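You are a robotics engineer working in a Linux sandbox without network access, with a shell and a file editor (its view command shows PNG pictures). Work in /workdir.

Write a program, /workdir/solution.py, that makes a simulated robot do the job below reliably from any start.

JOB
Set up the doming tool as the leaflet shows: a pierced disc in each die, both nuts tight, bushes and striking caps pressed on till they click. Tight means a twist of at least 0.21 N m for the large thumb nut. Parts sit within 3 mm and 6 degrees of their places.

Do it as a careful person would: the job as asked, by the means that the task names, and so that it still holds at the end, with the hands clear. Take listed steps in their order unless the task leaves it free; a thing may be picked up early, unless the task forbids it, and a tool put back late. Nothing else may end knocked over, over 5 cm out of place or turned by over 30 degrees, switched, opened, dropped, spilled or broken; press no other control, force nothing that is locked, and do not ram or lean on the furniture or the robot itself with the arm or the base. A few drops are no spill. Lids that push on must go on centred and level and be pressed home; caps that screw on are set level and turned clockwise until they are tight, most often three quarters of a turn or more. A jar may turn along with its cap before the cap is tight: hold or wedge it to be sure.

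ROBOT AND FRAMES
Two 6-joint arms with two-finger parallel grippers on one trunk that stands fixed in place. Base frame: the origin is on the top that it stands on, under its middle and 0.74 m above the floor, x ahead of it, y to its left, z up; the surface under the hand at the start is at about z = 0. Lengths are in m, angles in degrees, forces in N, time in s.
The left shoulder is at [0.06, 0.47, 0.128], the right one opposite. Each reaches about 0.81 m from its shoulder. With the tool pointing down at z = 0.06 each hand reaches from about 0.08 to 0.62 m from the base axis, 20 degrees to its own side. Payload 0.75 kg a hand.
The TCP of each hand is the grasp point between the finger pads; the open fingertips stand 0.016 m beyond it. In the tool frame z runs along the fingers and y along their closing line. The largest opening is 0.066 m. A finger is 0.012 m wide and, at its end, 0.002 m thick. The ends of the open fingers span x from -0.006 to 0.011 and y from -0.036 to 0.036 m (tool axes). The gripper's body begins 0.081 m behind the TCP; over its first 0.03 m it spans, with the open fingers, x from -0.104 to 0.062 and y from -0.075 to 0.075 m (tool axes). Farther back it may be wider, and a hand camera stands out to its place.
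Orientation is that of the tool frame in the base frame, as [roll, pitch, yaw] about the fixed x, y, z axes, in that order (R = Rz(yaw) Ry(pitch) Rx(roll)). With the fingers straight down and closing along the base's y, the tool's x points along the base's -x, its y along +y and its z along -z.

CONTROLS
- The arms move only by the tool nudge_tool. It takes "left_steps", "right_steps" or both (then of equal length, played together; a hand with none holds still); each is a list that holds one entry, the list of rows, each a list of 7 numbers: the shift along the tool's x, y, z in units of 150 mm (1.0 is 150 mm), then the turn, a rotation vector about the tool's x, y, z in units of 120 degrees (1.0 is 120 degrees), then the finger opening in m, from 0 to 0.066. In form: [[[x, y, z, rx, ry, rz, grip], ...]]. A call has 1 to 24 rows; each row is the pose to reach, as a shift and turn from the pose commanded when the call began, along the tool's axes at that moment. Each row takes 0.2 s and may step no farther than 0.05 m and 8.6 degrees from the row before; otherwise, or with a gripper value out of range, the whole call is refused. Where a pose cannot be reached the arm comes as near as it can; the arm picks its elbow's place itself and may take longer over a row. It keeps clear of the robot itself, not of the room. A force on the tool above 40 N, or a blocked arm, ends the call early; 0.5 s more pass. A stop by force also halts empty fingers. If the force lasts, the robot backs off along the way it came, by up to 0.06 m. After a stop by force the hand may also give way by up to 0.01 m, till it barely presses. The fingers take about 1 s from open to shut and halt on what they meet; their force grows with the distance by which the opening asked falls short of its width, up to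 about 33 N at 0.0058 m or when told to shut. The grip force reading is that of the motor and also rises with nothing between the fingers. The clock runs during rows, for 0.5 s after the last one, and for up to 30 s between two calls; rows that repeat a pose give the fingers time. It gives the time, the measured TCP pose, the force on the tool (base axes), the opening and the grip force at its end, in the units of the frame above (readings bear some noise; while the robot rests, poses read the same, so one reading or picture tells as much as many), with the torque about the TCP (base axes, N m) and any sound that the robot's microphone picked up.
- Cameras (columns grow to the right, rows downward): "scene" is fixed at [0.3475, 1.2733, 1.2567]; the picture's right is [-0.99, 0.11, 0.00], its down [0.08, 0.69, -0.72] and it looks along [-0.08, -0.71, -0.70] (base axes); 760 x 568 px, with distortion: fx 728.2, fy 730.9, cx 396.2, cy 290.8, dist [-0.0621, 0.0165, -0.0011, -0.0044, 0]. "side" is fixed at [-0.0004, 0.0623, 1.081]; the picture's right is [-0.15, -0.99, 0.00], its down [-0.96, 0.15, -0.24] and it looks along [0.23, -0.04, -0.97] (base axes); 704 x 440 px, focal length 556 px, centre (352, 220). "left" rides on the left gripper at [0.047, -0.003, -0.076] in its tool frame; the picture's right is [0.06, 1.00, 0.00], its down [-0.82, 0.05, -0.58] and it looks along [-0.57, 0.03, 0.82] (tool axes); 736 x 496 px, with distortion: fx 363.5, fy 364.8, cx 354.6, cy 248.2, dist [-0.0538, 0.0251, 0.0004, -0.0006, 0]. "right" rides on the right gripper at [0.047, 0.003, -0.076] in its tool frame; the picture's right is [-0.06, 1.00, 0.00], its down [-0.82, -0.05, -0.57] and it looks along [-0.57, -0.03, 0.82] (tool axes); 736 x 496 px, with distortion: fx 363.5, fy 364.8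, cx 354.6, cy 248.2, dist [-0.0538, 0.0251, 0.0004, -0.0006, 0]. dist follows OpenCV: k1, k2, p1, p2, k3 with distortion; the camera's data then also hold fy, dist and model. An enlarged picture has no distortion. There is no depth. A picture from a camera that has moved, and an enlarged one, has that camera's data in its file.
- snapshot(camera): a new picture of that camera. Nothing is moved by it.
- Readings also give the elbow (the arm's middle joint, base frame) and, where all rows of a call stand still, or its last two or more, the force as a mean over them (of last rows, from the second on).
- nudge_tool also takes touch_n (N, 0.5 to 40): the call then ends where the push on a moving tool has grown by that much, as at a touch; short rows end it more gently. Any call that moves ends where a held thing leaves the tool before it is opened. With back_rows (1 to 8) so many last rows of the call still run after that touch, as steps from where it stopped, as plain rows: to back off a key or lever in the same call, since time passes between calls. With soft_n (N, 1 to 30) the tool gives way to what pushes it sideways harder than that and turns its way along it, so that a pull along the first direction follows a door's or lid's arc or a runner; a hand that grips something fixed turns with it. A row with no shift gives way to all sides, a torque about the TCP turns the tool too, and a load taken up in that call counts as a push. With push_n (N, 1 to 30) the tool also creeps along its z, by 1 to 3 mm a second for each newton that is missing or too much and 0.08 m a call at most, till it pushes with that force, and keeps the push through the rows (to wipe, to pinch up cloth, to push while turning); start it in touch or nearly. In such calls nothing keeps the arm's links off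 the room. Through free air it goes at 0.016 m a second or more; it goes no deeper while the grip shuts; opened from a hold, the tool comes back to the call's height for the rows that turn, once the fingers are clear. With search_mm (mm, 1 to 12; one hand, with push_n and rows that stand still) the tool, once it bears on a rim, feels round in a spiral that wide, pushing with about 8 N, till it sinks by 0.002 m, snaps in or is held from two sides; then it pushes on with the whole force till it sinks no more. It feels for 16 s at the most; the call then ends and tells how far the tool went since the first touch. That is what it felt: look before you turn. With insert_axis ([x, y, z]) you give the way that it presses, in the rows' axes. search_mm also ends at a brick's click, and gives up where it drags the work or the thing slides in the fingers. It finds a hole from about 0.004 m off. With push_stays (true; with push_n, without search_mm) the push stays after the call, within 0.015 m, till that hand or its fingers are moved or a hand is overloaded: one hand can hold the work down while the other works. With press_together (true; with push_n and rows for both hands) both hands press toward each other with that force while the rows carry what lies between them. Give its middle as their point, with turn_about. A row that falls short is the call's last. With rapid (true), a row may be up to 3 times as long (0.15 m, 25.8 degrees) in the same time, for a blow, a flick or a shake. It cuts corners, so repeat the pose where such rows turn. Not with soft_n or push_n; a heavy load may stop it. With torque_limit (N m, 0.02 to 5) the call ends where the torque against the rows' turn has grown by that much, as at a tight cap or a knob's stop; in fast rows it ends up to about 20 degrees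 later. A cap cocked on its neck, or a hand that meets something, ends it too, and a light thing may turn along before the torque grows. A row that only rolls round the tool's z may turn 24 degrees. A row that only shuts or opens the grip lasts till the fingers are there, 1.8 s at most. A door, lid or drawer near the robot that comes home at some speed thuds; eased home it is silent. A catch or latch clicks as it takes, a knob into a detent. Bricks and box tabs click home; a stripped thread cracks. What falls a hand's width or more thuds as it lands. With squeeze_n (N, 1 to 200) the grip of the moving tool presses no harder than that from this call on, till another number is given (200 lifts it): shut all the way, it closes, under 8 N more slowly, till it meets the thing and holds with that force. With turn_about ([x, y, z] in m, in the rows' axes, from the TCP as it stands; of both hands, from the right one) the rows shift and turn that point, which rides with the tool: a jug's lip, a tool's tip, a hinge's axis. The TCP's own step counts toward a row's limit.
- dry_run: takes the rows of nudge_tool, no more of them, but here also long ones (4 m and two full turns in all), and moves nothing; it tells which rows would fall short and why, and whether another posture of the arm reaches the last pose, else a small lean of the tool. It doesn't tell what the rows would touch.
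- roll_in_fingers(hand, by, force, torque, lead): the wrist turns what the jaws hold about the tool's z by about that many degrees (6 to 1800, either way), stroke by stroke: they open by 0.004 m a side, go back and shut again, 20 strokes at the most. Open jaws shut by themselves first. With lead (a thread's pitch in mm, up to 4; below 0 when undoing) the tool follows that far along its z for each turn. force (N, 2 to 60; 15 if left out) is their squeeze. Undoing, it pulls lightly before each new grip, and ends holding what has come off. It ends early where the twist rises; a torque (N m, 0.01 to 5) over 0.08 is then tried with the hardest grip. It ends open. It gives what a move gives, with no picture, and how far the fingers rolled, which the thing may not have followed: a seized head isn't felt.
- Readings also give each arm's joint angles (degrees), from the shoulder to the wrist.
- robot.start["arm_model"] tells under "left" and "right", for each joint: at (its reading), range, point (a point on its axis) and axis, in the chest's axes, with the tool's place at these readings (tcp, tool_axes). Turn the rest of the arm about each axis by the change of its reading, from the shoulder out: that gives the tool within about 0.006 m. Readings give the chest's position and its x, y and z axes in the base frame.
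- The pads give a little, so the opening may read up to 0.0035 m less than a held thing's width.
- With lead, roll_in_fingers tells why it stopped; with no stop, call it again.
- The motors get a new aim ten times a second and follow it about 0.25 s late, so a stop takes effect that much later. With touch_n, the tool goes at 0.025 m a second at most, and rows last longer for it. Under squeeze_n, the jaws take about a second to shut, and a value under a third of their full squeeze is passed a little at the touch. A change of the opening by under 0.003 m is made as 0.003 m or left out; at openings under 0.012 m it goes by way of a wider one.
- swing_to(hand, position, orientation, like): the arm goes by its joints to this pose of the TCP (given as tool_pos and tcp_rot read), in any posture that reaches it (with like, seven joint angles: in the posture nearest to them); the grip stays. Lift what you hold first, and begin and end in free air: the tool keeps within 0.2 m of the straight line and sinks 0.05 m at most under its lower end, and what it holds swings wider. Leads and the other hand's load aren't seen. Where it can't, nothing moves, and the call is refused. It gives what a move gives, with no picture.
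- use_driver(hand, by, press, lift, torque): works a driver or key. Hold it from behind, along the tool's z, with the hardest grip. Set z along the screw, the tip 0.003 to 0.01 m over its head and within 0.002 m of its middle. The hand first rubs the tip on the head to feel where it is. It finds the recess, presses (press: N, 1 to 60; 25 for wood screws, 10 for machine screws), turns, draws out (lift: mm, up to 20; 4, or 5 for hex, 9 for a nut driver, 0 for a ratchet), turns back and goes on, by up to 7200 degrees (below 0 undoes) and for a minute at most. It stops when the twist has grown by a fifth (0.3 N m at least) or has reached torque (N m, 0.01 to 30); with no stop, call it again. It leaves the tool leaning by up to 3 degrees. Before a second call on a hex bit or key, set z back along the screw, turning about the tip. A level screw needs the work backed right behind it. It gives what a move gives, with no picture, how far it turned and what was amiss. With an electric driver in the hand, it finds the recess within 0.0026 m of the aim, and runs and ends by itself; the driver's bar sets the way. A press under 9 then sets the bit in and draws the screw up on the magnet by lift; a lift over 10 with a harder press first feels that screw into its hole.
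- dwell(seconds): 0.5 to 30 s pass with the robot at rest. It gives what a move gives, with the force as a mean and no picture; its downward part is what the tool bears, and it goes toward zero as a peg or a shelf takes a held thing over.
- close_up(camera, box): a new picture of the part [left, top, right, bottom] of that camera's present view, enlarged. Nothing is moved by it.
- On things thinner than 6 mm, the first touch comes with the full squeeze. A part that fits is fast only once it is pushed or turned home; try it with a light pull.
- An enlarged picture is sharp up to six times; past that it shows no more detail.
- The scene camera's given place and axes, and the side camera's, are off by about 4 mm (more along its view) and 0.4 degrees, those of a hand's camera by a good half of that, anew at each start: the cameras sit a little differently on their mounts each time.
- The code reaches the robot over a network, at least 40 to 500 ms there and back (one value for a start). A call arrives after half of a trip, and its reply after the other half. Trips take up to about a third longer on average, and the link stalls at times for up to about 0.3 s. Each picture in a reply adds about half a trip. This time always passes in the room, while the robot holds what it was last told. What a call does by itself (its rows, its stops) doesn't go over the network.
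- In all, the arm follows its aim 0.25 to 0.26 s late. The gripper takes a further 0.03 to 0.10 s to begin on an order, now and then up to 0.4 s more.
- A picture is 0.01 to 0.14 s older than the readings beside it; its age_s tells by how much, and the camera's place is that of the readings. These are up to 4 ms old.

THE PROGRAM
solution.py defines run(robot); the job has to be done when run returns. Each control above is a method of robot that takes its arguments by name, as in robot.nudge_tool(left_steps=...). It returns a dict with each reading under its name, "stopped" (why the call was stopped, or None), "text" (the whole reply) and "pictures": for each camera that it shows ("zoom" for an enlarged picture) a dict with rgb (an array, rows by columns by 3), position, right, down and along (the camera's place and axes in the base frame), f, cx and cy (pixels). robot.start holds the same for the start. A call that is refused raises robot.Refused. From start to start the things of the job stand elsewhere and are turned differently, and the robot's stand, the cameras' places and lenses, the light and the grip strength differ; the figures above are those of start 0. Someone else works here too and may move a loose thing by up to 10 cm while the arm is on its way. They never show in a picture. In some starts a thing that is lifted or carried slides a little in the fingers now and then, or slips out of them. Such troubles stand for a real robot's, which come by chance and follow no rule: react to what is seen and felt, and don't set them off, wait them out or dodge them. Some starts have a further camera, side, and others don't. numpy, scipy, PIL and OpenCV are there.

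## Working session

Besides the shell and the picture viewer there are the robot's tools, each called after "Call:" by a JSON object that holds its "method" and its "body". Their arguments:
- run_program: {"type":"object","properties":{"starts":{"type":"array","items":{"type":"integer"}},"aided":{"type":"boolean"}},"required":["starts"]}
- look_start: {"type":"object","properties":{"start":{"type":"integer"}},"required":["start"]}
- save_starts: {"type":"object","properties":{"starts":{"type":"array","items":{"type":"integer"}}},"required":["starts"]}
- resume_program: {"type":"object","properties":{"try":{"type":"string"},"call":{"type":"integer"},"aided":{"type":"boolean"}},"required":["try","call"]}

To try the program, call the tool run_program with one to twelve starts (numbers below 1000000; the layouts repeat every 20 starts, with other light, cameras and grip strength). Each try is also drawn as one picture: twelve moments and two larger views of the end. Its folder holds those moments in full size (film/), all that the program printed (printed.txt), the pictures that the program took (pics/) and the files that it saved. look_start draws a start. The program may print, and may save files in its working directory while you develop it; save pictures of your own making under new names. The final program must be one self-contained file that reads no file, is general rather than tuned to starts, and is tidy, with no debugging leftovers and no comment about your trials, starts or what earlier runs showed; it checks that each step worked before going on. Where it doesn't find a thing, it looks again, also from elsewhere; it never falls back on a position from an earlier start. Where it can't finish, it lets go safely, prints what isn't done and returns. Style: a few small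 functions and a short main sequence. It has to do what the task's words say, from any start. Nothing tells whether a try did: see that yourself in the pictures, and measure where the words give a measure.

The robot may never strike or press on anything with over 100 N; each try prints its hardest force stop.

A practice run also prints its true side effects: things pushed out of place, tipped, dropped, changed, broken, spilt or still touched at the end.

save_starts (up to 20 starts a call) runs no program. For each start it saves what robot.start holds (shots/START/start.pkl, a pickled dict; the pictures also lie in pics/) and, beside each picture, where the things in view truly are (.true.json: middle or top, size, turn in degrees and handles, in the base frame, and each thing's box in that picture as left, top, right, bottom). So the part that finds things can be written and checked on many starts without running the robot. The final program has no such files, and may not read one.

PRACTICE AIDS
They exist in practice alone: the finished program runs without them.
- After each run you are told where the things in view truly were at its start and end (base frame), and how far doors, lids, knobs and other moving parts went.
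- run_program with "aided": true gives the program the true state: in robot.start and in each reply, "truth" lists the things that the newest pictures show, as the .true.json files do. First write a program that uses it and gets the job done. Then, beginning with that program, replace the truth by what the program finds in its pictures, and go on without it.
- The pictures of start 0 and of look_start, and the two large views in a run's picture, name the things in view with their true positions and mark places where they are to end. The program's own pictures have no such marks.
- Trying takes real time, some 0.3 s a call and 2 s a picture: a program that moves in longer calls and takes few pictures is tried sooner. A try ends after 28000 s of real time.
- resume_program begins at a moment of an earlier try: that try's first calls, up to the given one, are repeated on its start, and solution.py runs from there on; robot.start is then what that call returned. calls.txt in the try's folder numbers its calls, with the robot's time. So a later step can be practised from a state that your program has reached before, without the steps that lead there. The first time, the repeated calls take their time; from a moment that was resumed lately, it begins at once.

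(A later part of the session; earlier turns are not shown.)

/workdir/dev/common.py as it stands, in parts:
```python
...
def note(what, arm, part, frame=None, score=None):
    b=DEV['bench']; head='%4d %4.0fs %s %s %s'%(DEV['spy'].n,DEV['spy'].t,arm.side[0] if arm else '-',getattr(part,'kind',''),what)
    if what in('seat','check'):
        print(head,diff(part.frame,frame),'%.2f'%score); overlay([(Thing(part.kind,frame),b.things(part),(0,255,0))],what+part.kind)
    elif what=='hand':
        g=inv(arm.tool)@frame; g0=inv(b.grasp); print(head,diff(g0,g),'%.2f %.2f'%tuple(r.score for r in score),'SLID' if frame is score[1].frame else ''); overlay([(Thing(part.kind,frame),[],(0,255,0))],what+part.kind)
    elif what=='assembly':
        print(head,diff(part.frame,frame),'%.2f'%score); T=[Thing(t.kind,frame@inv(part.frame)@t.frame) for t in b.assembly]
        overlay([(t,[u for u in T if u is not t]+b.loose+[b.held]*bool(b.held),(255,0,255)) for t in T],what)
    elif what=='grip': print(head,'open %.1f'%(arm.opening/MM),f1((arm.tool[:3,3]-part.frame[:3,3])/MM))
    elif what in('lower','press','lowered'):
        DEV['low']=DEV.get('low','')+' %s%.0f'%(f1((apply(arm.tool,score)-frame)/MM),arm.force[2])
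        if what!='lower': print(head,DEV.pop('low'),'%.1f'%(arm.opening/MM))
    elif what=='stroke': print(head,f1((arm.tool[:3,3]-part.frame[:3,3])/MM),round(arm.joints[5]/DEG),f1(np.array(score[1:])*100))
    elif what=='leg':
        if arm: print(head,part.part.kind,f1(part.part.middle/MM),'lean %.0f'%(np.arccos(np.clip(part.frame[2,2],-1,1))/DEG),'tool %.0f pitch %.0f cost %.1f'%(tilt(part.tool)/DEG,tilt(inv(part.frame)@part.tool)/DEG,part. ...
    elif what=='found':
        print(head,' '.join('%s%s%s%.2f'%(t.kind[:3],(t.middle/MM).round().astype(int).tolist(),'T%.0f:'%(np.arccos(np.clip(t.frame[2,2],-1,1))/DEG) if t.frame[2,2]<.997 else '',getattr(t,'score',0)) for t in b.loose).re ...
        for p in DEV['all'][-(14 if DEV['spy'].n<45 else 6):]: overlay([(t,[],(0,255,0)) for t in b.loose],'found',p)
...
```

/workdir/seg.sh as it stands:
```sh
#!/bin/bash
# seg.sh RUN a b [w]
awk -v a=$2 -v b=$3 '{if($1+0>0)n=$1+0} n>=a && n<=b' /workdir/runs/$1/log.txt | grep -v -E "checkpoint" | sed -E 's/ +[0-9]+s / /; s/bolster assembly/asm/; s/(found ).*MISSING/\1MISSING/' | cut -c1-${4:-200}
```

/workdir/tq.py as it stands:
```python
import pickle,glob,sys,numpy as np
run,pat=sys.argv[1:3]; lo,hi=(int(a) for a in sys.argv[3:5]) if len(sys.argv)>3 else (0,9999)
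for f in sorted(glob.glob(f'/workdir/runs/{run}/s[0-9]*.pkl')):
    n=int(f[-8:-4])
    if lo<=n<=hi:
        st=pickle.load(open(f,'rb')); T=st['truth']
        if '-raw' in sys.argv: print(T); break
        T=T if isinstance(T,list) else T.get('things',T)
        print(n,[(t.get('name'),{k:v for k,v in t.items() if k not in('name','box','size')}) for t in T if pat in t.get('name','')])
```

```bash
cd /workdir; for s in 32 34 36 37 29 35 38 39; do echo "== $s"; grep -v "^ \|^==" runs/040_start$s/log.txt | cut -c1-70 | uniq -c; done; grep -n "STOP" runs/040_start35/log.txt | head -8 | cut -c1-230
```

```text
== 32
      1 DONE
== 34
      1 DONE
== 36
      1 DONE
== 37
      1 DONE
== 29
      1 DONE
== 35
      1 washer: it doesn't sit in its seat
      1 nut: it isn't on its post
      1 nut: stopped in row 3 (right hand): the force on the tool passed its l
      1 nut: stopped in row 4 (right hand): the force on the tool passed its l
      1 nut: stopped in row 5 (right hand): the force on the tool passed its l
      2 nut: stopped in row 3 (right hand): the force on the tool passed its l
      1 nut: stopped in row 4 (right hand): the force on the tool passed its l
      2 nut: stopped in row 3 (right hand): the force on the tool passed its l
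      1 nut: stopped in row 5 (right hand): the force on the tool passed its l
      1 nut: it has slipped out
      1 GAVE UP gave up on a nut
== 38
      1 washer: it doesn't sit in its seat
      2 nut: it doesn't get tight
      3 nut: it isn't where it should be
      1 1000 1671s r nut check [0.0 -0.1 -0.1][0.1 0.0 0.0] 1.00
      1 1009 1682s r nut stroke [-0.4 0.3 19.4] -124 [49.1 55.9 59.0]
      1 1013 1686s r nut check [0.1 -0.2 -0.3][-0.2 -0.1 0.0] 0.98
      1 1021 1696s r nut stroke [0.1 0.8 19.0] -119 [39.0 54.0 51.0]
      1 1025 1699s r nut check [-0.1 0.0 0.0][-0.1 -0.0 -0.0] 0.98
      1 1033 1710s r nut stroke [-2.1 -0.1 19.3] -114 [57.0 58.0 46.9]
      1 1037 1713s r nut check [-0.1 -0.1 -0.2][0.1 -0.0 -0.0] 0.98
      1 1047 1726s r nut stroke [1.2 0.6 17.3] -111 [45.0 50.1 51.1]
      1 1051 1729s r nut check [0.1 0.3 0.2][-0.1 0.1 -0.0] 0.95
      1 1061 1741s r nut stroke [-0.8 0.0 17.5] -126 [38.1 41.9 29.2]
      1 1065 1745s r nut check [0.2 -0.0 0.1][-0.0 -0.0 -0.0] 1.01
      1 1073 1755s r nut stroke [3.0 0.3 18.2] -102 [46.0 48.0 32.9]
      1 1077 1759s r nut check [-0.1 -0.1 -0.1][-0.2 -0.0 0.0] 0.93
      1 1085 1769s r nut stroke [-2.2 -0.5 18.1] -129 [44.1 49.1 57.0]
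      1 1089 1772s r nut check [0.1 0.1 0.4][0.1 -0.1 0.0] 0.97
      1 1098 1783s r nut stroke [0.7 0.9 19.1] -127 [45.1 48.0 46.0]
      1 1102 1787s r nut check [-0.2 -0.2 -0.5][0.0 0.0 -0.0] 0.96
      1 1113 1800s r nut stroke [0.3 0.7 17.4] -123 [48.8 50.8 52.0]
      1 1117 1804s r nut check [0.0 0.0 0.0][-0.1 -0.1 -0.0] 0.93
      1 1126 1815s r nut stroke [1.0 0.8 17.8] -119 [54.0 49.9 49.0]
      1 1130 1818s r nut check [0.0 -0.1 0.0][-0.2 -0.1 -0.0] 0.94
      1 1141 1832s r nut stroke [2.0 1.1 17.6] -115 [48.0 50.0 44.9]
      1 1145 1835s r nut check [0.0 -0.0 0.0][-0.1 -0.0 0.0] 0.92
      1 1155 1848s r nut stroke [-2.8 0.0 17.4] -113 [49.1 53.9 47.1]
      1 1159 1851s r nut check [-0.0 -0.0 -0.1][0.1 -0.1 -0.0] 0.96
      1 1167 1862s r nut stroke [-3.1 -0.1 18.4] -112 [54.0 61.7 55.0]
      1 nut: it doesn't get tight
      1 1187 1898s r bolster assembly [-0.7 -0.2 0.9][-0.0 0.0 -0.1] 0.64
      1 1187 1898s r  found bus[305,-327,21]1.30 bus[286,-232,20]1.30 cap[192,
      1 1194 1923s r bolster assembly [0.6 0.3 -0.9][0.0 0.0 0.1] 0.65
      1 1194 1923s r nut seat [-0.5 -0.5 -3.6][1.6 1.1 -0.1] 1.11
      1 1198 1933s r nut check [-0.3 -0.6 -0.6][-0.1 0.2 -0.0] 0.93
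      1 1208 1946s r nut stroke [-2.1 -0.3 17.6] -128 [37.0 37.1 40.9]
      1 1212 1949s r nut check [0.3 0.2 0.4][0.0 -0.0 -0.0] 0.97
      1 1223 1962s r nut stroke [-1.7 -0.3 17.8] -128 [34.9 44.0 29.9]
      1 1227 1966s r nut check [-0.0 -0.1 0.1][0.1 -0.0 0.0] 0.96
      1 1236 1977s r nut stroke [-2.0 -0.3 18.2] -129 [42.1 52.0 37.0]
      1 1240 1980s r nut check [-0.1 -0.0 -0.3][-0.2 -0.1 0.0] 0.95
      1 1249 1991s r nut stroke [-0.9 0.1 18.2] -129 [42.0 52.0 33.0]
      1 1253 1994s r nut check [0.2 0.1 0.2][-0.2 -0.1 0.0] 0.97
      1 1261 2004s r nut stroke [-2.2 -0.7 18.4] -130 [55.8 48.0 52.0]
      1 1265 2007s r nut check [-0.5 -0.2 0.0][0.1 0.1 0.0] 0.96
      1 1273 2017s r nut stroke [1.8 1.5 18.6] -128 [44.1 50.0 49.9]
      1 1277 2021s r nut check [0.3 0.1 -0.2][-0.1 0.2 -0.0] 0.94
      1 1285 2031s r nut stroke [2.0 1.6 18.3] -124 [47.7 48.0 46.0]
      1 1289 2034s r nut check [0.1 0.1 0.0][-0.1 0.1 0.0] 0.93
      1 1297 2044s r nut stroke [0.9 0.9 19.8] -123 [46.9 46.0 53.9]
      1 1301 2048s r nut check [-0.0 -0.0 0.1][-0.1 -0.0 -0.0] 0.96
      1 1309 2058s r nut stroke [0.8 0.7 18.8] -120 [40.0 52.0 54.0]
      1 1313 2061s r nut check [0.1 -0.1 -0.2][-0.3 -0.1 -0.0] 0.92
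      1 1323 2074s r nut stroke [-5.0 -0.7 17.0] -116 [53.9 60.9 58.9]
      1 1327 2077s r nut check [-0.3 0.2 0.2][-0.0 0.1 -0.0] 0.95
      1 1335 2087s r nut stroke [-2.7 -0.3 17.9] -115 [52.9 60.9 56.1]
      1 1339 2091s r nut check [0.1 -0.0 -0.3][0.0 -0.0 0.0] 0.98
      1 1348 2102s r nut stroke [0.3 0.5 19.0] -110 [44.8 52.8 50.8]
      1 1352 2106s r nut check [0.2 -0.0 0.4][0.1 -0.0 0.0] 0.96
      1 1360 2116s r nut stroke [-0.2 0.4 19.2] -108 [49.0 61.0 54.0]
      1 1364 2120s r nut check [-0.4 -0.0 0.0][-0.1 0.1 -0.0] 0.95
      1 1374 2132s r nut stroke [-1.2 -0.1 18.6] -129 [41.8 50.0 47.1]
      1 nut: it doesn't get tight
      1 1394 2169s r bolster assembly [-0.6 -0.2 0.9][-0.0 0.0 -0.1] 0.63
      1 1394 2169s r  found bus[305,-327,21]1.30 bus[286,-232,20]1.30 cap[192,
      1 1401 2192s r bolster assembly [0.6 0.2 -0.6][0.0 0.0 0.1] 0.65
      1 1401 2192s r nut seat [-0.5 -0.2 -4.2][1.5 1.0 -0.0] 1.12
      1 1405 2202s r nut check [-0.2 -0.6 -0.9][-0.2 0.1 -0.0] 0.90
      1 1414 2213s r nut stroke [-2.3 -0.7 18.5] -131 [47.2 53.9 45.2]
      1 1418 2216s r nut check [0.2 0.1 0.2][-0.1 -0.0 -0.0] 0.96
      1 1426 2226s r nut stroke [1.4 1.3 18.1] -129 [44.0 53.3 45.9]
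      1 1430 2230s r nut check [0.2 0.2 0.2][-0.1 -0.0 -0.0] 0.96
      1 1439 2241s r nut stroke [0.9 1.0 17.6] -127 [44.9 48.0 46.2]
      1 1443 2244s r nut check [-0.4 -0.5 -0.6][-0.2 0.2 -0.0] 0.95
      1 1443 2244s r  leg bush [286.1 -232.0 20.5] lean 1 tool 1 pitch 0 cost 
      1 1447 2254s r bush check [0.1 -0.6 -0.8][-0.7 -0.2 0.2] 1.26
      1 1451 2260s r bush grip open 52.2 [2.1 2.1 28.0]
      1 1455 2266s r bush hand [-0.5 -0.6 -0.1][-0.2 -1.3 0.0] 1.20 1.20 
      1 1455 2266s r bolster assembly [-0.2 -0.0 -0.4][-0.0 0.0 -0.1] 0.60
      1 1457 2268s r bush hand [0.2 -0.0 -0.2][-0.1 1.1 -0.0] 1.19 1.20 
      1 1457 2268s r bolster assembly [0.1 0.1 0.0][0.0 0.0 -0.1] 0.54
      1 1461 2273s r  lowered  [-0.0 -0.3 11.5]2 [-0.1 -0.7 5.5]2 [-0.1 -0.1 0
      1 1465 2277s r bolster assembly [-0.4 -0.0 0.1][-0.0 -0.0 0.1] 0.56
      1 1465 2277s r bush seat [-0.1 -0.1 1.0][0.7 1.2 -0.1] 1.27
      1 1468 2281s r bush check [-0.1 0.0 0.7][1.1 1.2 -0.4] 1.27
      1 1472 2286s r  press  [0.1 0.3 0.6]8 44.2
      1 1473 2288s r  press  [0.1 0.3 0.5]8 44.2
      1 1474 2290s r  press  [-0.2 0.5 0.4]14 44.2
      1 1475 2291s r  press  [-0.2 0.4 0.3]18 44.2
      1 1476 2293s r  press  [-0.3 0.3 0.2]21 44.2
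      1 1477 2294s r  press  [-0.1 -0.0 -0.6]28 44.2
      1 1478 2296s r  leg bush [305.3 -327.0 20.5] lean 1 tool 1 pitch 0 cost 
      1 1481 2301s r bush check [-0.1 -0.4 -0.7][-0.9 0.4 0.3] 1.25
      1 1485 2307s r bush grip open 51.2 [3.2 0.9 28.2]
      1 1489 2314s r bush hand [-0.7 -0.5 0.5][-0.3 -1.4 -0.0] 1.18 1.19 
      1 1489 2314s r bolster assembly [0.0 -0.3 0.2][0.0 0.0 0.0] 0.60
      1 1491 2316s r bush hand [0.3 0.2 -0.0][-0.0 1.1 0.0] 1.21 1.22 
      1 1491 2316s r bolster assembly [-0.1 -0.3 0.4][0.0 -0.0 0.0] 0.62
      1 1495 2321s r  lowered  [-0.6 0.0 10.4]2 [-0.5 0.0 6.3]2 [-0.4 0.3 1.9]
      1 1499 2325s r bolster assembly [0.1 0.2 0.1][0.0 0.0 -0.0] 0.63
      1 1499 2325s r bush seat [-0.3 0.2 -0.0][1.0 1.2 -0.1] 1.26
      1 1502 2329s r bush check [-0.4 -0.0 0.0][1.3 1.3 -0.4] 1.26
      1 1509 2338s r  press  [0.8 1.5 0.5]10 43.7
      1 1510 2339s r  press  [0.7 1.4 0.5]8 43.7
      1 1511 2341s r  press  [0.8 1.4 0.4]15 43.7
      1 1512 2342s r  press  [0.7 1.4 0.2]18 43.7
      1 1513 2344s r  press  [0.3 1.3 -0.7]22 43.7
      1 1514 2345s r  leg punch [374.3 -231.9 45.9] lean 1 tool 1 pitch 0 cost
      1 1517 2350s r punch check [-0.9 -0.3 0.6][0.1 1.0 -0.1] 1.42
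      1 1521 2356s r punch grip open 35.2 [1.6 2.7 55.7]
      1 1525 2362s r punch hand [-1.0 -0.1 0.5][-0.2 -0.3 -0.0] 1.11 1.25 
      1 1525 2362s r bolster assembly [0.3 0.0 0.1][0.0 0.0 -0.2] 0.65
      1 1527 2364s r punch hand [0.5 -0.2 -0.4][-0.2 0.1 0.0] 1.30 1.30 
      1 1527 2364s r bolster assembly [0.1 0.2 0.0][0.0 0.0 0.1] 0.64
      1 1534 2375s r  lowered  [0.4 0.2 35.7]-0 [0.6 0.5 32.7]-2 [0.1 0.4 29.7
      1 1538 2378s r bolster assembly [-0.0 -0.2 -0.3][0.0 0.0 0.2] 0.62
      1 1538 2378s r punch seat [-0.7 -0.8 1.5][-0.6 0.8 -0.0] 1.42
      1 1538 2378s r  leg punch [374.0 -317.1 46.4] lean 1 tool 1 pitch 0 cost
      1 1541 2384s r punch check [0.5 -0.2 -0.3][0.1 -0.5 -0.1] 1.43
      1 1545 2390s r punch grip open 35.2 [1.4 3.4 54.7]
      1 1549 2396s r punch hand [-0.6 -0.1 -0.5][-0.1 0.3 0.0] 1.26 1.26 
      1 1549 2396s r bolster assembly [-0.0 -0.0 0.2][0.0 0.0 -0.0] 0.68
      1 1551 2398s r punch hand [0.1 -0.3 -0.1][-0.0 0.1 0.0] 1.28 1.27 
      1 1551 2398s r bolster assembly [-0.1 0.1 0.3][0.0 0.0 -0.0] 0.69
      1 1558 2409s r  lowered  [-0.2 0.2 38.3]-0 [-0.6 -0.6 34.6]-1 [-0.2 -0.0
      1 1562 2412s r bolster assembly [0.1 -0.2 -0.0][0.0 0.0 0.0] 0.68
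      1 1562 2412s r punch seat [-1.1 -1.2 0.5][-0.9 0.9 -0.0] 1.37
      1 1562 2412s r  leg cap [201.1 -232.4 16.3] lean 0 tool 0 pitch 0 cost 0
      1 1565 2418s r cap check [-0.5 0.1 0.2][1.5 -0.9 -0.1] 1.20
      1 1569 2424s r cap grip open 36.2 [1.2 2.4 18.3]
      1 1573 2430s r cap hand [-0.9 -0.7 0.0][0.1 -0.0 -0.0] 1.07 1.07 
      1 1573 2430s r bolster assembly [-0.0 -0.0 -0.1][0.0 0.0 -0.2] 0.70
      1 1575 2432s r cap hand [-0.1 0.2 -0.1][-0.0 0.5 -0.0] 1.09 1.10 
      1 1575 2432s r bolster assembly [-0.1 0.2 -0.1][0.0 0.0 0.1] 0.68
      1 1580 2439s r  lowered  [0.3 -0.3 7.1]3 [-0.2 0.5 3.1]3 [0.2 0.1 -1.1]4
      1 1584 2443s r bolster assembly [0.0 0.1 -0.3][0.0 0.0 0.1] 0.66
      1 1584 2443s r cap seat [0.1 -0.3 0.1][-0.2 -1.4 -0.0] 1.17
      1 1587 2447s r cap check [0.4 -0.5 -0.4][-0.8 -1.5 0.0] 1.21
      1 1593 2454s r  press  [0.6 0.6 4.6]15 12.3
      1 1594 2456s r  press  [-0.1 0.2 4.4]14 12.3
      1 1595 2457s r  press  [0.4 -0.3 3.3]20 12.5
      1 1596 2459s r  leg cap [192.2 -331.4 17.7] lean 2 tool 2 pitch 0 cost 0
      1 1599 2464s r cap check [-0.5 -0.3 -1.0][2.2 -0.7 -0.3] 1.18
      1 1603 2470s r cap grip open 36.2 [2.3 2.2 17.9]
      1 1607 2477s r cap hand [-1.2 -0.5 0.1][0.1 0.2 0.0] 1.09 1.07 
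      1 1607 2477s r bolster assembly [-0.3 -0.3 0.8][0.0 0.0 0.1] 0.67
      1 1609 2479s r cap hand [0.1 -0.1 0.1][0.1 0.0 0.0] 1.11 1.11 
      1 1609 2479s r bolster assembly [0.0 -0.1 0.2][0.0 0.0 -0.0] 0.67
      1 1615 2486s r  lowered  [0.8 1.1 5.5]3 [-0.1 -0.2 0.4]3 36.2
      1 1619 2490s r bolster assembly [-0.1 0.0 0.0][-0.0 0.0 0.1] 0.70
      1 1619 2490s r cap seat [0.1 0.0 -0.9][-0.4 -1.5 -0.0] 1.19
      1 1622 2494s r cap check [0.5 0.1 0.2][-1.0 -1.2 -0.1] 1.25
      1 1627 2501s r  press  [1.1 1.9 4.3]15 12.3
      1 1628 2502s r  press  [0.2 1.4 4.1]16 12.3
      1 1629 2504s r  press  [0.7 0.0 3.4]17 12.5
      1 DONE
== 39
      1 washer: it doesn't sit in its seat
      1 washer: stopped in row 3 (left hand): the held thing left the tool; th
      1 washer: something is in the fingers' way
      1 washer: stopped in row 2 (left hand): the held thing left the tool; th
      1 washer: it isn't where it should be
      5 washer: no part was found that the fingers can take
      1 washer: it isn't where it should be
      1 washer: no part was found that the fingers can take
      1 GAVE UP gave up on a washer
144:   STOP 407 nudge_tool stopped in row 2 (right hand): the force on the tool passed its limit  [0.4097, -0.0555, 0.0953] [6.1, 1.2, -12.7] [49.1, 40.0, 0.0, 54.7, 2.0, 84.0, 24.5]
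145:   STOP 409 nudge_tool stopped in row 3 (right hand): the force on the tool passed its limit  [0.4102, -0.0622, 0.0915] [-3.0, -4.1, -1.5] [48.8, 40.2, 0.0, 55.0, 1.5, 84.9, 26.6]
147:   STOP 411 nudge_tool stopped in row 5 (right hand): the force on the tool passed its limit  [0.4104, -0.0715, 0.0899] [-13.0, -14.3, -6.6] [48.5, 40.7, 0.0, 54.5, 0.6, 87.4, 26.7]
148:   STOP 413 nudge_tool stopped in row 3 (right hand): the force on the tool passed its limit  [0.4095, -0.0693, 0.0903] [7.9, 9.9, -0.8] [48.4, 41.4, 0.0, 53.1, 1.3, 88.5, 26.6]
149:   STOP 415 nudge_tool stopped in row 3 (right hand): the force on the tool passed its limit  [0.4101, -0.0709, 0.0905] [8.5, 8.8, -4.7] [48.3, 42.1, 0.0, 51.9, 1.3, 90.0, 26.5]
150:   STOP 417 nudge_tool stopped in row 5 (right hand): the force on the tool passed its limit  [0.4065, -0.0735, 0.0902] [-14.0, -15.8, -4.2] [48.6, 41.6, 0.0, 52.9, 0.6, 90.2, 26.8]
151:   STOP 419 nudge_tool stopped in row 4 (right hand): the force on the tool passed its limit  [0.4044, -0.0659, 0.0909] [-7.2, -6.8, -8.3] [49.0, 41.9, 0.0, 52.3, 1.5, 89.6, 27.1]
153:   STOP 421 nudge_tool stopped in row 5 (right hand): the force on the tool passed its limit  [0.4055, -0.0787, 0.0898] [-13.3, -16.6, -8.0] [48.2, 43.2, 0.0, 50.3, 0.9, 94.1, 26.5]
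```

```bash
cd /workdir && sed -i "s/head='%4d %4.0fs/head=' %4d %4.0fs/" dev/common.py; grep -n "washer\|lowered" runs/040_start35/log.txt | awk '$2>225 && $2<345' | grep -v found | cut -c1-200 | tail -32; ./seg.sh 040_start35 345 409 200
```

```text
85: 229  391s l washer hand [-1.9 0.0 0.2][-0.0 0.3 0.0] 0.96 0.99 
87: 231  393s l washer hand [-0.4 0.2 -0.0][-0.1 -0.1 0.0] 0.96 0.98 
89: 237  400s l  lowered  [-0.3 -0.5 13.4]-0 [1.0 0.3 9.0]2 [1.0 -0.7 0.5]10 23.4
91: 241  404s l washer seat [-0.1 -0.5 0.5][-1.3 -0.0 0.0] 0.90
93: 241  404s l  leg washer [292.7 257.3 23.0] lean 0 tool 20 pitch 20 cost 2.2 
94: 244  410s l washer check [1.2 0.1 0.6][0.1 0.3 -0.1] 0.94
95: 248  416s l washer grip open 23.0 [4.6 -4.3 6.6]
96: 253  425s l washer hand [-1.1 0.1 -0.1][-0.0 -0.0 -0.0] 0.94 0.95 
98: 255  427s l washer hand [-0.1 -0.2 0.1][-0.0 0.0 -0.0] 0.93 0.93 
100: 267  441s l  lowered  [-0.8 0.4 17.2]-3 [1.4 -1.2 17.4]1 [1.5 -1.3 13.2]3 [1.5 -1.4 13.1]3 [1.0 -2.7 12.3]4 [-0.7 -2.8 6.7]3 [-0.5 -3.3 1.4]6 [-0.5 -3.4 1.5]4 20.3
102: 271  445s l washer seat [1.1 -0.9 -0.1][0.0 0.0 0.0] 0.56
104: 280  466s r washer seat [-1.5 2.6 0.6][0.1 0.2 -0.0] 0.55
105: 280  466s r washer seat [0.2 -2.1 20.3][24.8 -0.6 -0.0] 0.85
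110: 303  516s r washer seat [-1.7 2.6 0.7][0.2 0.2 -0.0] 0.56
111: 303  516s r washer seat [0.1 -1.9 20.5][28.8 -1.7 -0.0] 0.86
112: 303  516s r  leg washer [238.5 -149.3 92.3] lean 29 tool 19 pitch 10 cost 0.5 
113: 306  522s r washer check [-0.9 -0.2 -0.7][0.4 0.1 0.2] 1.00
114: 310  529s r washer grip open 22.6 [0.4 -0.8 9.2]
115: 314  534s r washer hand [-1.9 0.4 0.1][0.0 -0.1 0.0] 0.88 1.06 
117: 316  536s r washer hand [0.4 0.1 0.2][0.0 -0.1 0.0] 0.96 1.12 
119: 322  543s r  lowered  [0.2 0.0 17.7]4 [0.2 0.3 16.5]8 [-0.3 -0.5 12.4]4 [-0.6 -0.5 8.4]3 [-0.3 -0.1 1.4]11 [-0.3 -0.2 1.4]10 22.6
121: 326  546s r washer seat [-0.1 0.2 0.5][0.2 -0.4 0.0] 1.22
 346 r  lowered  [0.2 -0.5 10.4]1 [-0.4 -0.0 6.8]2 [-0.3 -0.8 3.0]2 [0.3 -0.2 2.1]4 [0.4 -0.3 0.5]10 [0.5 -0.2 0.6]6 28.5
 350 r asm [0.4 -0.2 0.2][0.0 0.0 -0.0] 0.62
 350 r nut seat [-0.0 -0.1 -0.1][0.0 -0.7 0.0] 0.92
 354 r nut check [-2.3 -2.1 -1.2][0.0 -0.1 0.0] 1.08
 363 r nut stroke [2.2 -2.0 19.6] 139 []
 367 r nut check [-0.3 -1.2 -1.1][0.0 -0.0 -0.0] 1.09
 372 r nut stroke [5.4 -10.3 20.1] 140 []
 376 r nut check [2.7 -3.2 -3.0][-0.0 0.0 0.0] 0.40
nut: it isn't on its post
 395 l asm [1.1 -6.2 -0.7][-0.0 -0.0 -1.0] 0.43
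 395 l  found bus[322,-389,20]1.31 bus[346,-309,19]1.30 cap[237,-305,17]1.33 cap[237,-390,17]1.31 nut[263,204,17]1.17 pun[410,-303,45]1.39 pun[411,-389,45]1.32 nut[415,-55,81]T6:1.02 
 395 r  leg nut [415.4 -54.8 81.1] lean 6 tool 6 pitch 0 cost 0.2 
 401 r nut check [-4.6 3.6 2.7][0.4 0.9 0.1] 0.94
 405 r nut grip open 26.5 [1.6 0.7 15.2]
   STOP 407 nudge_tool stopped in row 2 (right hand): the force on the tool passed its limit  [0.4097, -0.0555, 0.0953] [6.1, 1.2, -12.7] [49.1, 40.0, 0.0, 54.7, 2.0, 84.0, 24.5]
   STOP 409 nudge_tool stopped in row 3 (right hand): the force on the tool passed its limit  [0.4102, -0.0622, 0.0915] [-3.0, -4.1, -1.5] [48.8, 40.2, 0.0, 55.0, 1.5, 84.9, 26.6]
nut: stopped in row 3 (right hand): the force on the tool passed its limit at 40 N (the readings are from after the stop); the commanded pose is now the measured one
   STOP 411 nudge_tool stopped in row 5 (right hand): the force on the tool passed its limit  [0.4104, -0.0715, 0.0899] [-13.0, -14.3, -6.6] [48.5, 40.7, 0.0, 54.5, 0.6, 87.4, 26.7]
   STOP 413 nudge_tool stopped in row 3 (right hand): the force on the tool passed its limit  [0.4095, -0.0693, 0.0903] [7.9, 9.9, -0.8] [48.4, 41.4, 0.0, 53.1, 1.3, 88.5, 26.6]
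   STOP 415 nudge_tool stopped in row 3 (right hand): the force on the tool passed its limit  [0.4101, -0.0709, 0.0905] [8.5, 8.8, -4.7] [48.3, 42.1, 0.0, 51.9, 1.3, 90.0, 26.5]
   STOP 417 nudge_tool stopped in row 5 (right hand): the force on the tool passed its limit  [0.4065, -0.0735, 0.0902] [-14.0, -15.8, -4.2] [48.6, 41.6, 0.0, 52.9, 0.6, 90.2, 26.8]
   STOP 419 nudge_tool stopped in row 4 (right hand): the force on the tool passed its limit  [0.4044, -0.0659, 0.0909] [-7.2, -6.8, -8.3] [49.0, 41.9, 0.0, 52.3, 1.5, 89.6, 27.1]
nut: stopped in row 4 (right hand): the force on the tool passed its limit at 40 N (the readings are from after the stop); the commanded pose is now the measured one
   STOP 421 nudge_tool stopped in row 5 (right hand): the force on the tool passed its limit  [0.4055, -0.0787, 0.0898] [-13.3, -16.6, -8.0] [48.2, 43.2, 0.0, 50.3, 0.9, 94.1, 26.5]
   STOP 423 nudge_tool stopped in row 3 (right hand): the force on the tool passed its limit  [0.4033, -0.0715, 0.09] [4.7, 5.6, -3.1] [48.7, 44.3, 0.0, 48.3, 1.4, 94.8, 27.2]
   STOP 425 nudge_tool stopped in row 5 (right hand): the force on the tool passed its limit  [0.4021, -0.0756, 0.0897] [-14.0, -16.3, -5.6] [48.7, 43.0, 0.0, 50.7, 1.0, 93.6, 26.5]
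   STOP 427 nudge_tool stopped in row 3 (right hand): the force on the tool passed its limit  [0.4007, -0.0698, 0.0899] [13.3, 16.2, 5.0] [48.9, 44.0, 0.0, 48.7, 1.8, 94.6, 26.8]
   STOP 429 nudge_tool stopped in row 5 (right hand): the force on the tool passed its limit  [0.4008, -0.0733, 0.0898] [-12.4, -15.2, -6.0] [48.9, 43.3, 0.0, 50.1, 1.1, 94.0, 26.8]
nut: stopped in row 5 (right hand): the force on the tool passed its limit at 40 N (the readings are from after the stop); the commanded pose is now the measured one
   STOP 431 nudge_tool stopped in row 4 (right hand): the force on the tool passed its limit  [0.4023, -0.0791, 0.0898] [-5.8, -8.3, -10.2] [48.3, 45.5, 0.0, 46.4, 1.4, 98.5, 26.9]
   STOP 433 nudge_tool stopped in row 5 (right hand): the force on the tool passed its limit  [0.4007, -0.0808, 0.0895] [-12.6, -16.0, -6.6] [48.6, 44.7, 0.0, 47.9, 0.6, 97.7, 26.1]
   STOP 435 nudge_tool stopped in row 3 (right hand): the force on the tool passed its limit  [0.3997, -0.0751, 0.0896] [13.5, 18.1, 4.8] [48.7, 46.0, 0.0, 45.4, 1.5, 99.0, 26.4]
   STOP 437 nudge_tool stopped in row 5 (right hand): the force on the tool passed its limit  [0.4004, -0.0816, 0.0895] [-14.2, -17.0, -4.8] [48.4, 44.9, 0.0, 47.5, 0.8, 98.3, 26.3]
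   STOP 439 nudge_tool stopped in row 3 (right hand): the force on the tool passed its limit  [0.3997, -0.0769, 0.0897] [8.1, 9.0, -0.9] [48.7, 45.7, 0.0, 46.1, 1.3, 98.9, 26.3]
nut: stopped in row 3 (right hand): the force on the tool passed its limit at 40 N (the readings are from after the stop); the commanded pose is now the measured one
   STOP 441 nudge_tool stopped in row 4 (right hand): the force on the tool passed its limit  [0.4011, -0.0829, 0.0899] [5.0, 2.9, -3.6] [48.0, 47.8, 0.0, 42.5, 1.8, 103.2, 26.1]
   STOP 443 nudge_tool stopped in row 5 (right hand): the force on the tool passed its limit  [0.4003, -0.085, 0.0895] [-15.9, -18.7, -7.3] [48.2, 47.4, 0.0, 43.4, 1.0, 102.9, 25.6]
   STOP 445 nudge_tool stopped in row 3 (right hand): the force on the tool passed its limit  [0.3991, -0.0778, 0.0897] [6.2, 7.5, 0.1] [48.7, 49.1, 0.0, 40.1, 1.4, 104.5, 26.0]
   STOP 447 nudge_tool stopped in row 5 (right hand): the force on the tool passed its limit  [0.3995, -0.0836, 0.0897] [-13.9, -16.9, -6.2] [48.3, 47.5, 0.0, 43.0, 1.2, 103.1, 25.8]
   STOP 449 nudge_tool stopped in row 3 (right hand): the force on the tool passed its limit  [0.3979, -0.0758, 0.0896] [15.6, 18.5, 5.7] [48.7, 49.1, 0.0, 40.1, 1.7, 104.3, 25.9]
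nut: stopped in row 3 (right hand): the force on the tool passed its limit at 40 N (the readings are from after the stop); the commanded pose is now the measured one
   STOP 451 nudge_tool stopped in row 4 (right hand): the force on the tool passed its limit  [0.3998, -0.0847, 0.09] [-15.4, -20.0, -9.8] [48.0, 52.1, 0.0, 35.0, 1.7, 110.2, 25.7]
   STOP 453 nudge_tool stopped in row 4 (right hand): the force on the tool passed its limit  [0.3981, -0.0757, 0.09] [1.9, 1.6, -5.1] [48.6, 53.7, 0.0, 31.9, 2.3, 111.0, 25.5]
   STOP 455 nudge_tool stopped in row 4 (right hand): the force on the tool passed its limit  [0.398, -0.081, 0.0897] [-15.8, -18.1, -6.4] [48.4, 52.5, 0.0, 34.2, 1.8, 110.4, 25.2]
   STOP 457 nudge_tool stopped in row 3 (right hand): the force on the tool passed its limit  [0.3981, -0.0811, 0.0897] [-15.0, -17.4, -6.7] [48.3, 52.1, 0.0, 34.9, 2.0, 109.8, 25.8]
   STOP 459 nudge_tool stopped in row 4 (right hand): the force on the tool passed its limit  [0.3979, -0.082, 0.0897] [-16.7, -18.0, -7.3] [48.3, 51.0, 0.0, 37.0, 1.8, 108.3, 25.0]
nut: stopped in row 4 (right hand): the force on the tool passed its limit at 40 N (the readings are from after the stop); the commanded pose is now the measured one
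   STOP 461 nudge_tool stopped in row 3 (right hand): the force on the tool passed its limit  [0.3981, -0.0828, 0.0899] [16.8, 18.0, 3.9] [48.0, 52.8, 0.0, 33.8, 2.3, 111.0, 24.8]
   STOP 463 nudge_tool stopped in row 4 (right hand): the force on the tool passed its limit  [0.3986, -0.0888, 0.0906] [-2.2, -5.1, -12.3] [47.6, 53.3, 0.0, 33.0, 2.1, 112.9, 24.5]
   STOP 465 nudge_tool stopped in row 5 (right hand): the force on the tool passed its limit  [0.3959, -0.0884, 0.0902] [-13.1, -18.2, -14.5] [48.3, 52.9, 0.0, 33.8, 1.0, 112.7, 24.1]
   STOP 467 nudge_tool stopped in row 3 (right hand): the force on the tool passed its limit  [0.3954, -0.0843, 0.091] [13.8, 15.0, -1.0] [48.2, 54.6, 0.0, 30.6, 2.2, 114.4, 25.2]
   STOP 469 nudge_tool stopped in row 3 (right hand): the force on the tool passed its limit  [0.3955, -0.0856, 0.0909] [-14.7, -16.1, -6.3] [48.3, 54.1, 0.0, 31.4, 1.7, 114.0, 24.8]
nut: stopped in row 3 (right hand): the force on the tool passed its limit at 40 N (the readings are from after the stop); the commanded pose is now the measured one
   STOP 471 nudge_tool stopped in row 3 (right hand): the force on the tool passed its limit  [0.3975, -0.092, 0.0914] [4.9, 4.4, -9.2] [47.7, 55.3, 0.0, 29.4, 1.4, 116.6, 24.8]
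   STOP 473 nudge_tool stopped in row 5 (right hand): the force on the tool passed its limit  [0.3899, -0.0904, 0.0906] [-13.6, -17.7, -9.6] [48.6, 55.0, 0.0, 30.4, 1.2, 117.0, 23.6]
   STOP 475 nudge_tool stopped in row 4 (right hand): the force on the tool passed its limit  [0.3907, -0.0918, 0.0916] [10.9, 9.6, -7.4] [48.3, 56.0, 0.0, 28.6, 1.6, 118.5, 24.8]
   STOP 477 nudge_tool stopped in row 5 (right hand): the force on the tool passed its limit  [0.3874, -0.0913, 0.0903] [-12.4, -15.3, -3.7] [48.6, 55.1, 0.0, 30.4, 1.6, 117.6, 23.5]
   STOP 479 nudge_tool stopped in row 3 (right hand): the force on the tool passed its limit  [0.3866, -0.0862, 0.0905] [14.8, 19.0, 4.7] [48.9, 56.2, 0.0, 28.3, 1.9, 118.2, 24.4]
nut: stopped in row 3 (right hand): the force on the tool passed its limit at 40 N (the readings are from after the stop); the commanded pose is now the measured one
   STOP 481 nudge_tool stopped in row 5 (right hand): the force on the tool passed its limit  [0.3885, -0.1011, 0.0908] [-14.0, -17.7, -8.7] [47.8, 55.8, 0.0, 29.8, 1.5, 120.2, 23.4]
   STOP 483 nudge_tool stopped in row 3 (right hand): the force on the tool passed its limit  [0.3883, -0.0989, 0.0909] [5.9, 6.9, 1.4] [47.9, 56.8, 0.0, 27.8, 1.7, 121.1, 24.2]
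   STOP 485 nudge_tool stopped in row 3 (right hand): the force on the tool passed its limit  [0.3881, -0.0991, 0.0909] [-6.1, -6.2, -3.1] [48.0, 55.7, 0.0, 29.9, 1.6, 119.7, 23.9]
   STOP 487 nudge_tool stopped in row 5 (right hand): the force on the tool passed its limit  [0.3857, -0.1001, 0.0906] [-13.4, -16.5, -5.4] [48.1, 54.9, 0.0, 31.4, 1.5, 119.2, 22.8]
   STOP 489 nudge_tool stopped in row 5 (right hand): the force on the tool passed its limit  [0.3821, -0.0948, 0.0908] [-15.1, -18.3, -6.0] [48.9, 54.6, 0.0, 31.8, 1.4, 118.4, 23.5]
nut: stopped in row 5 (right hand): the force on the tool passed its limit at 40 N (the readings are from after the stop); the commanded pose is now the measured one
   STOP 491 nudge_tool stopped in row 5 (right hand): the force on the tool passed its limit  [0.3728, -0.1051, 0.1012] [-19.1, -19.0, 3.5] [49.0, 53.2, 0.0, 33.5, 1.2, 121.6, 22.9]
nut: it has slipped out
```

```bash
cd /workdir && awk '$1>=351 && $1<=376' runs/040_start35/moves.txt | cut -c1-150; python3 tq.py 040_start35 bolster 350 401 | cut -c1-120
```

```text
351 24 [0.3999, -0.0398, 0.1365] [-177.2, 2.4, 6.6] [-13.5, -16.1, -5.3] [50.4, 43.3, 0.0, 41.0, 3.6, 95.5, -135.9] 0.0433
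352 1 [0.4003, -0.0397, 0.1364] [-177.2, 2.4, 6.6] [-14.4, -15.7, -5.0] [50.3, 43.4, 0.0, 40.8, 3.6, 95.6, -135.9] 0.0433
353 2 [0.3986, -0.0381, 0.1215] [-177.5, 2.7, 7.1] [3.3, 4.3, 4.2] [50.6, 43.6, 0.0, 43.3, 3.6, 93.4, -136.3] 0.0433
355 6 [0.3974, -0.0392, 0.1071] [-178.0, 2.9, 7.0] [13.6, 16.0, 3.2] [50.7, 43.4, 0.0, 46.3, 3.4, 91.0, -136.3] 0.0433
356 2 [0.3964, -0.0408, 0.1026] [-178.3, 3.2, 7.0] [10.5, 12.6, 0.7] [50.7, 43.3, 0.0, 47.3, 3.4, 90.5, -136.3] 0.0433
357 2 [0.3965, -0.0403, 0.1026] [-178.2, 3.1, 7.0] [12.2, 14.3, 2.0] [50.7, 43.3, 0.0, 47.4, 3.4, 90.3, -136.3] 0.0433
358 2 [0.3954, -0.0395, 0.1019] [-178.1, 3.2, 7.1] [11.8, 14.1, 1.7] [50.7, 43.3, 0.0, 47.5, 3.6, 90.1, -136.4] 0.0433
359 2 [0.3955, -0.0398, 0.1017] [-178.1, 3.2, 7.2] [9.1, 10.5, 2.3] [50.7, 43.3, 0.0, 47.6, 3.5, 90.1, -136.5] 0.0433
360 1 [0.3955, -0.0395, 0.1017] [-178.1, 3.1, 7.4] [9.0, 11.9, 0.8] [50.8, 43.2, 0.0, 47.6, 3.4, 90.0, -136.7] 0.0285
361 4 [0.3954, -0.0395, 0.1016] [-178.3, 2.9, 7.5] [0.9, 1.9, -0.1] [50.9, 43.2, 0.0, 47.7, 3.2, 90.0, -136.7] 0.0285
362 24 [0.3997, -0.0422, 0.1007] [-177.4, -1.3, 91.3] [2.2, 0.5, 1.0] [50.5, 43.1, 0.0, 48.0, 2.9, 89.5, 139.1] 0.0285
363 4 [0.3997, -0.0422, 0.1008] [-177.3, -1.4, 91.0] [-5.2, -8.3, -3.5] [50.5, 43.1, 0.0, 48.0, 2.9, 89.5, 139.3] 0.0285
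364 1 [0.3977, -0.0419, 0.1003] [-176.9, -1.2, 91.0] [7.2, 7.6, -0.6] [50.6, 43.1, 0.0, 48.1, 3.2, 89.8, 139.5] 0.0433
365 3 [0.3983, -0.0397, 0.1124] [-177.4, -1.9, 91.0] [-1.4, -2.6, -6.5] [50.6, 43.0, 0.0, 46.1, 3.3, 91.1, 139.6] 0.0433
366 13 [0.3989, -0.0382, 0.1167] [-177.0, 1.6, 10.5] [7.6, 8.9, -0.4] [50.7, 42.5, 0.0, 46.2, 3.3, 90.6, -139.8] 0.0433
368 5 [0.3962, -0.0416, 0.0999] [-177.9, 2.5, 10.8] [14.3, 17.1, 2.1] [50.7, 42.5, 0.0, 49.3, 3.2, 88.7, -140.2] 0.0433
369 1 [0.3938, -0.0409, 0.1001] [-178.1, 2.7, 11.1] [-2.8, -3.6, -1.4] [50.9, 42.5, 0.0, 49.3, 3.2, 89.0, -140.2] 0.0285
370 4 [0.3938, -0.0409, 0.1001] [-178.1, 2.7, 11.1] [-2.2, -2.4, -1.7] [50.9, 42.5, 0.0, 49.3, 3.2, 89.0, -140.2] 0.0285
371 24 [0.4027, -0.0516, 0.1002] [-176.9, -0.7, 90.4] [9.3, 6.1, 1.6] [49.7, 42.4, 0.0, 49.5, 2.8, 89.6, 139.1] 0.0281
372 4 [0.4027, -0.0516, 0.1002] [-176.9, -0.6, 90.0] [12.9, 10.1, 2.3] [49.7, 42.4, 0.0, 49.5, 2.8, 89.6, 139.5] 0.0281
373 1 [0.3949, -0.0425, 0.1002] [-177.1, -1.3, 91.1] [9.5, 10.9, 1.0] [50.8, 42.4, 0.0, 49.5, 3.1, 89.0, 139.5] 0.0433
374 3 [0.3959, -0.0411, 0.1144] [-177.4, -2.1, 91.1] [-0.2, 0.5, -6.3] [50.7, 42.0, 0.0, 47.5, 3.3, 90.6, 139.5] 0.0433
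375 13 [0.3982, -0.042, 0.1197] [-176.9, 1.9, 10.1] [2.2, 3.1, -2.7] [50.4, 41.6, 0.0, 47.3, 3.6, 90.6, -139.7] 0.0433
350 [('die bolster', {'centre': [0.319, -0.089, 0.046], 'yaw': 32.0, 'tilt': 0, 'foot_top_z': [0.0, 0.091]})]
354 [('die bolster', {'centre': [0.319, -0.089, 0.046], 'yaw': 32.0, 'tilt': 0, 'foot_top_z': [0.0, 0.091]})]
367 [('die bolster', {'centre': [0.319, -0.089, 0.046], 'yaw': 32.0, 'tilt': 0, 'foot_top_z': [0.0, 0.091]})]
376 [('die bolster', {'centre': [0.32, -0.093, 0.046], 'yaw': 30.0, 'tilt': 0, 'foot_top_z': [0.0, 0.091]})]
385 [('die bolster', {'centre': [0.32, -0.093, 0.046], 'yaw': 30.0, 'tilt': 0, 'foot_top_z': [0.0, 0.091]})]
387 [('die bolster', {'centre': [0.32, -0.093, 0.046], 'yaw': 30.0, 'tilt': 0, 'foot_top_z': [0.0, 0.091]})]
389 [('die bolster', {'centre': [0.32, -0.093, 0.046], 'yaw': 30.0, 'tilt': 0, 'foot_top_z': [0.0, 0.091]})]
391 [('die bolster', {'centre': [0.32, -0.093, 0.046], 'yaw': 30.0, 'tilt': 0, 'foot_top_z': [0.0, 0.091]})]
393 [('die bolster', {'centre': [0.32, -0.093, 0.046], 'yaw': 30.0, 'tilt': 0, 'foot_top_z': [0.0, 0.091]})]
395 [('die bolster', {'centre': [0.32, -0.093, 0.046], 'yaw': 30.0, 'tilt': 0, 'foot_top_z': [0.0, 0.091]})]
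401 [('die bolster', {'centre': [0.32, -0.093, 0.046], 'yaw': 30.0, 'tilt': 0, 'foot_top_z': [0.0, 0.091]})]
```

```bash
cd /workdir && grep "washer\|lowered\|STOP" runs/040_start38/log.txt | awk '$1>235 && $1<420 || /^w/' | grep -v found | cut -c1-220 | sed 's/ [0-9]*s / /' | head -40; echo; grep "washer\|lowered\|STOP" runs/040_start39/log.txt | awk '$1>280 && $1<520 || /^w/' | grep -v found | cut -c1-220 | sed 's/ [0-9]*s / /' | head -48
```

```text
 236  l washer hand [0.1 -0.7 -0.0][0.0 0.0 0.0] 0.79 0.71 
 241  l  lowered  [0.1 -0.1 15.7]1 [0.4 -0.7 13.5]2 [0.2 0.1 9.2]1 [0.4 -0.4 0.6]4 [0.4 -0.4 0.2]4 22.5
 245  l washer seat [0.9 0.3 1.8][-1.1 0.9 -0.0] 1.19
 245  l  leg washer [224.6 213.0 20.7] lean 0 tool 20 pitch 20 cost 1.2 
 248  l washer check [-0.9 1.0 -0.7][0.2 0.5 -0.1] 1.42
 254  l washer grip open 22.7 [5.1 -4.8 6.6]
 258  l washer hand [-0.7 0.3 -0.2][0.0 0.0 -0.0] 1.31 1.32 
 260  l washer hand [-0.0 0.3 -0.1][-0.0 -0.0 -0.0] 1.29 1.32 
 269  l  lowered  [0.6 1.9 15.2]-4 [0.2 -1.4 10.6]1 [-1.8 -2.7 2.0]5 [-1.8 -2.5 0.9]3 [-1.7 -2.2 1.0]-2 19.8
 273  l washer seat [1.3 -1.9 0.1][0.1 -0.0 0.1] 0.60
 282  r washer seat [2.7 0.0 0.8][-0.1 -0.0 0.0] 0.56
 282  r washer seat [0.9 -0.1 14.0][13.2 -25.4 -0.1] 0.83
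washer: it doesn't sit in its seat
 305  r washer seat [2.9 0.2 -0.3][0.2 -0.3 0.0] 0.53
 305  r washer seat [0.8 -0.3 15.3][13.6 -24.8 -0.2] 0.80
 333  r  leg washer [300.1 -20.6 71.9] lean 0 tool 0 pitch 0 cost 0.0 
 339  r washer check [0.0 -0.9 1.4][0.4 -0.6 0.0] 1.01
 345  r washer grip open 23.2 [1.8 2.8 15.7]
 349  r washer hand [1.2 -0.1 0.3][-0.0 0.5 0.0] 0.59 0.66 
 351  r washer hand [0.2 -0.2 0.2][0.0 0.6 0.0] 0.63 0.69 
 358  r  lowered  [-1.2 -0.4 13.7]4 [-0.7 -0.8 8.5]4 [-0.6 -0.4 -2.1]8 22.5
 362  r washer seat [0.6 1.8 0.5][0.3 -0.2 -0.0] 0.81
 368  r washer seat [-0.4 0.9 1.5][1.0 0.7 0.0] 0.99
 390  l  lowered  [0.2 -0.0 9.1]2 [-0.0 0.1 4.9]3 [0.1 -0.1 1.2]4 [0.2 -0.3 -0.1]5 29.0

washer: it doesn't sit in its seat
 289  r washer seat [3.7 3.4 -0.8][0.1 -0.1 -0.0] 0.33
 289  r washer seat [5.4 -9.0 6.3][-3.0 25.4 -0.4] 0.55
 289  l  leg washer [289.8 266.7 21.5] lean 0 tool 20 pitch 20 cost 0.9 
 294  l washer check [-0.4 2.1 0.0][-0.2 0.2 0.0] 1.18
 298  l washer grip open 22.4 [-1.2 -0.8 10.8]
 302  l washer hand [-0.2 0.4 -0.2][-0.0 0.3 0.0] 0.95 1.00 
 304  l washer hand [-0.8 -0.2 0.1][-0.0 0.1 0.0] 1.00 0.98 
washer: stopped in row 3 (left hand): the held thing left the tool; the commanded pose is now the measured one
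 337  r washer seat [3.7 3.3 -1.5][0.1 -0.1 -0.0] 0.34
 337  r washer seat [3.7 -5.3 0.2][21.1 -15.6 0.6] 0.44
 337  r  leg washer [362.0 66.8 7.2] lean 0 tool 10 pitch 10 cost 11.2 
 340  r washer check [-0.2 -2.1 0.7][0.2 0.0 -0.0] 0.81
washer: something is in the fingers' way
 373  r washer seat [3.8 3.0 -1.1][0.2 -0.2 -0.0] 0.35
 373  r washer seat [4.1 -5.6 0.1][19.5 -22.4 0.4] 0.45
 373  l  leg washer [361.3 65.5 6.3] lean 24 tool 4 pitch 20 cost 9.0 
 378  l washer check [-0.8 0.4 -0.2][2.2 -0.8 -0.7] 1.01
 385  l washer grip open 23.6 [2.4 -5.8 12.5]
 389  l washer hand [0.2 0.6 -0.1][0.0 0.5 -0.0] 1.02 1.02 
 391  l washer hand [-0.2 -0.2 -0.0][0.0 0.4 -0.0] 1.01 1.02 
washer: stopped in row 2 (left hand): the held thing left the tool; the commanded pose is now the measured one
 428  r washer seat [3.6 3.6 -1.3][0.0 -0.0 -0.0] 0.29
 428  r washer seat [-3.8 4.8 3.1][-25.8 24.9 -0.1] 0.45
 473  l  leg washer [431.9 85.7 8.5] lean 45 tool 16 pitch 50 cost 12.4 
 478  l washer check [6.5 5.4 -0.1][-0.1 0.2 0.3] 0.28
washer: it isn't where it should be
 503  r washer seat [3.6 3.6 -1.4][0.2 -0.2 -0.0] 0.32
 503  r washer seat [-3.8 4.8 3.2][-25.3 25.4 0.0] 0.46
washer: it isn't where it should be
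```

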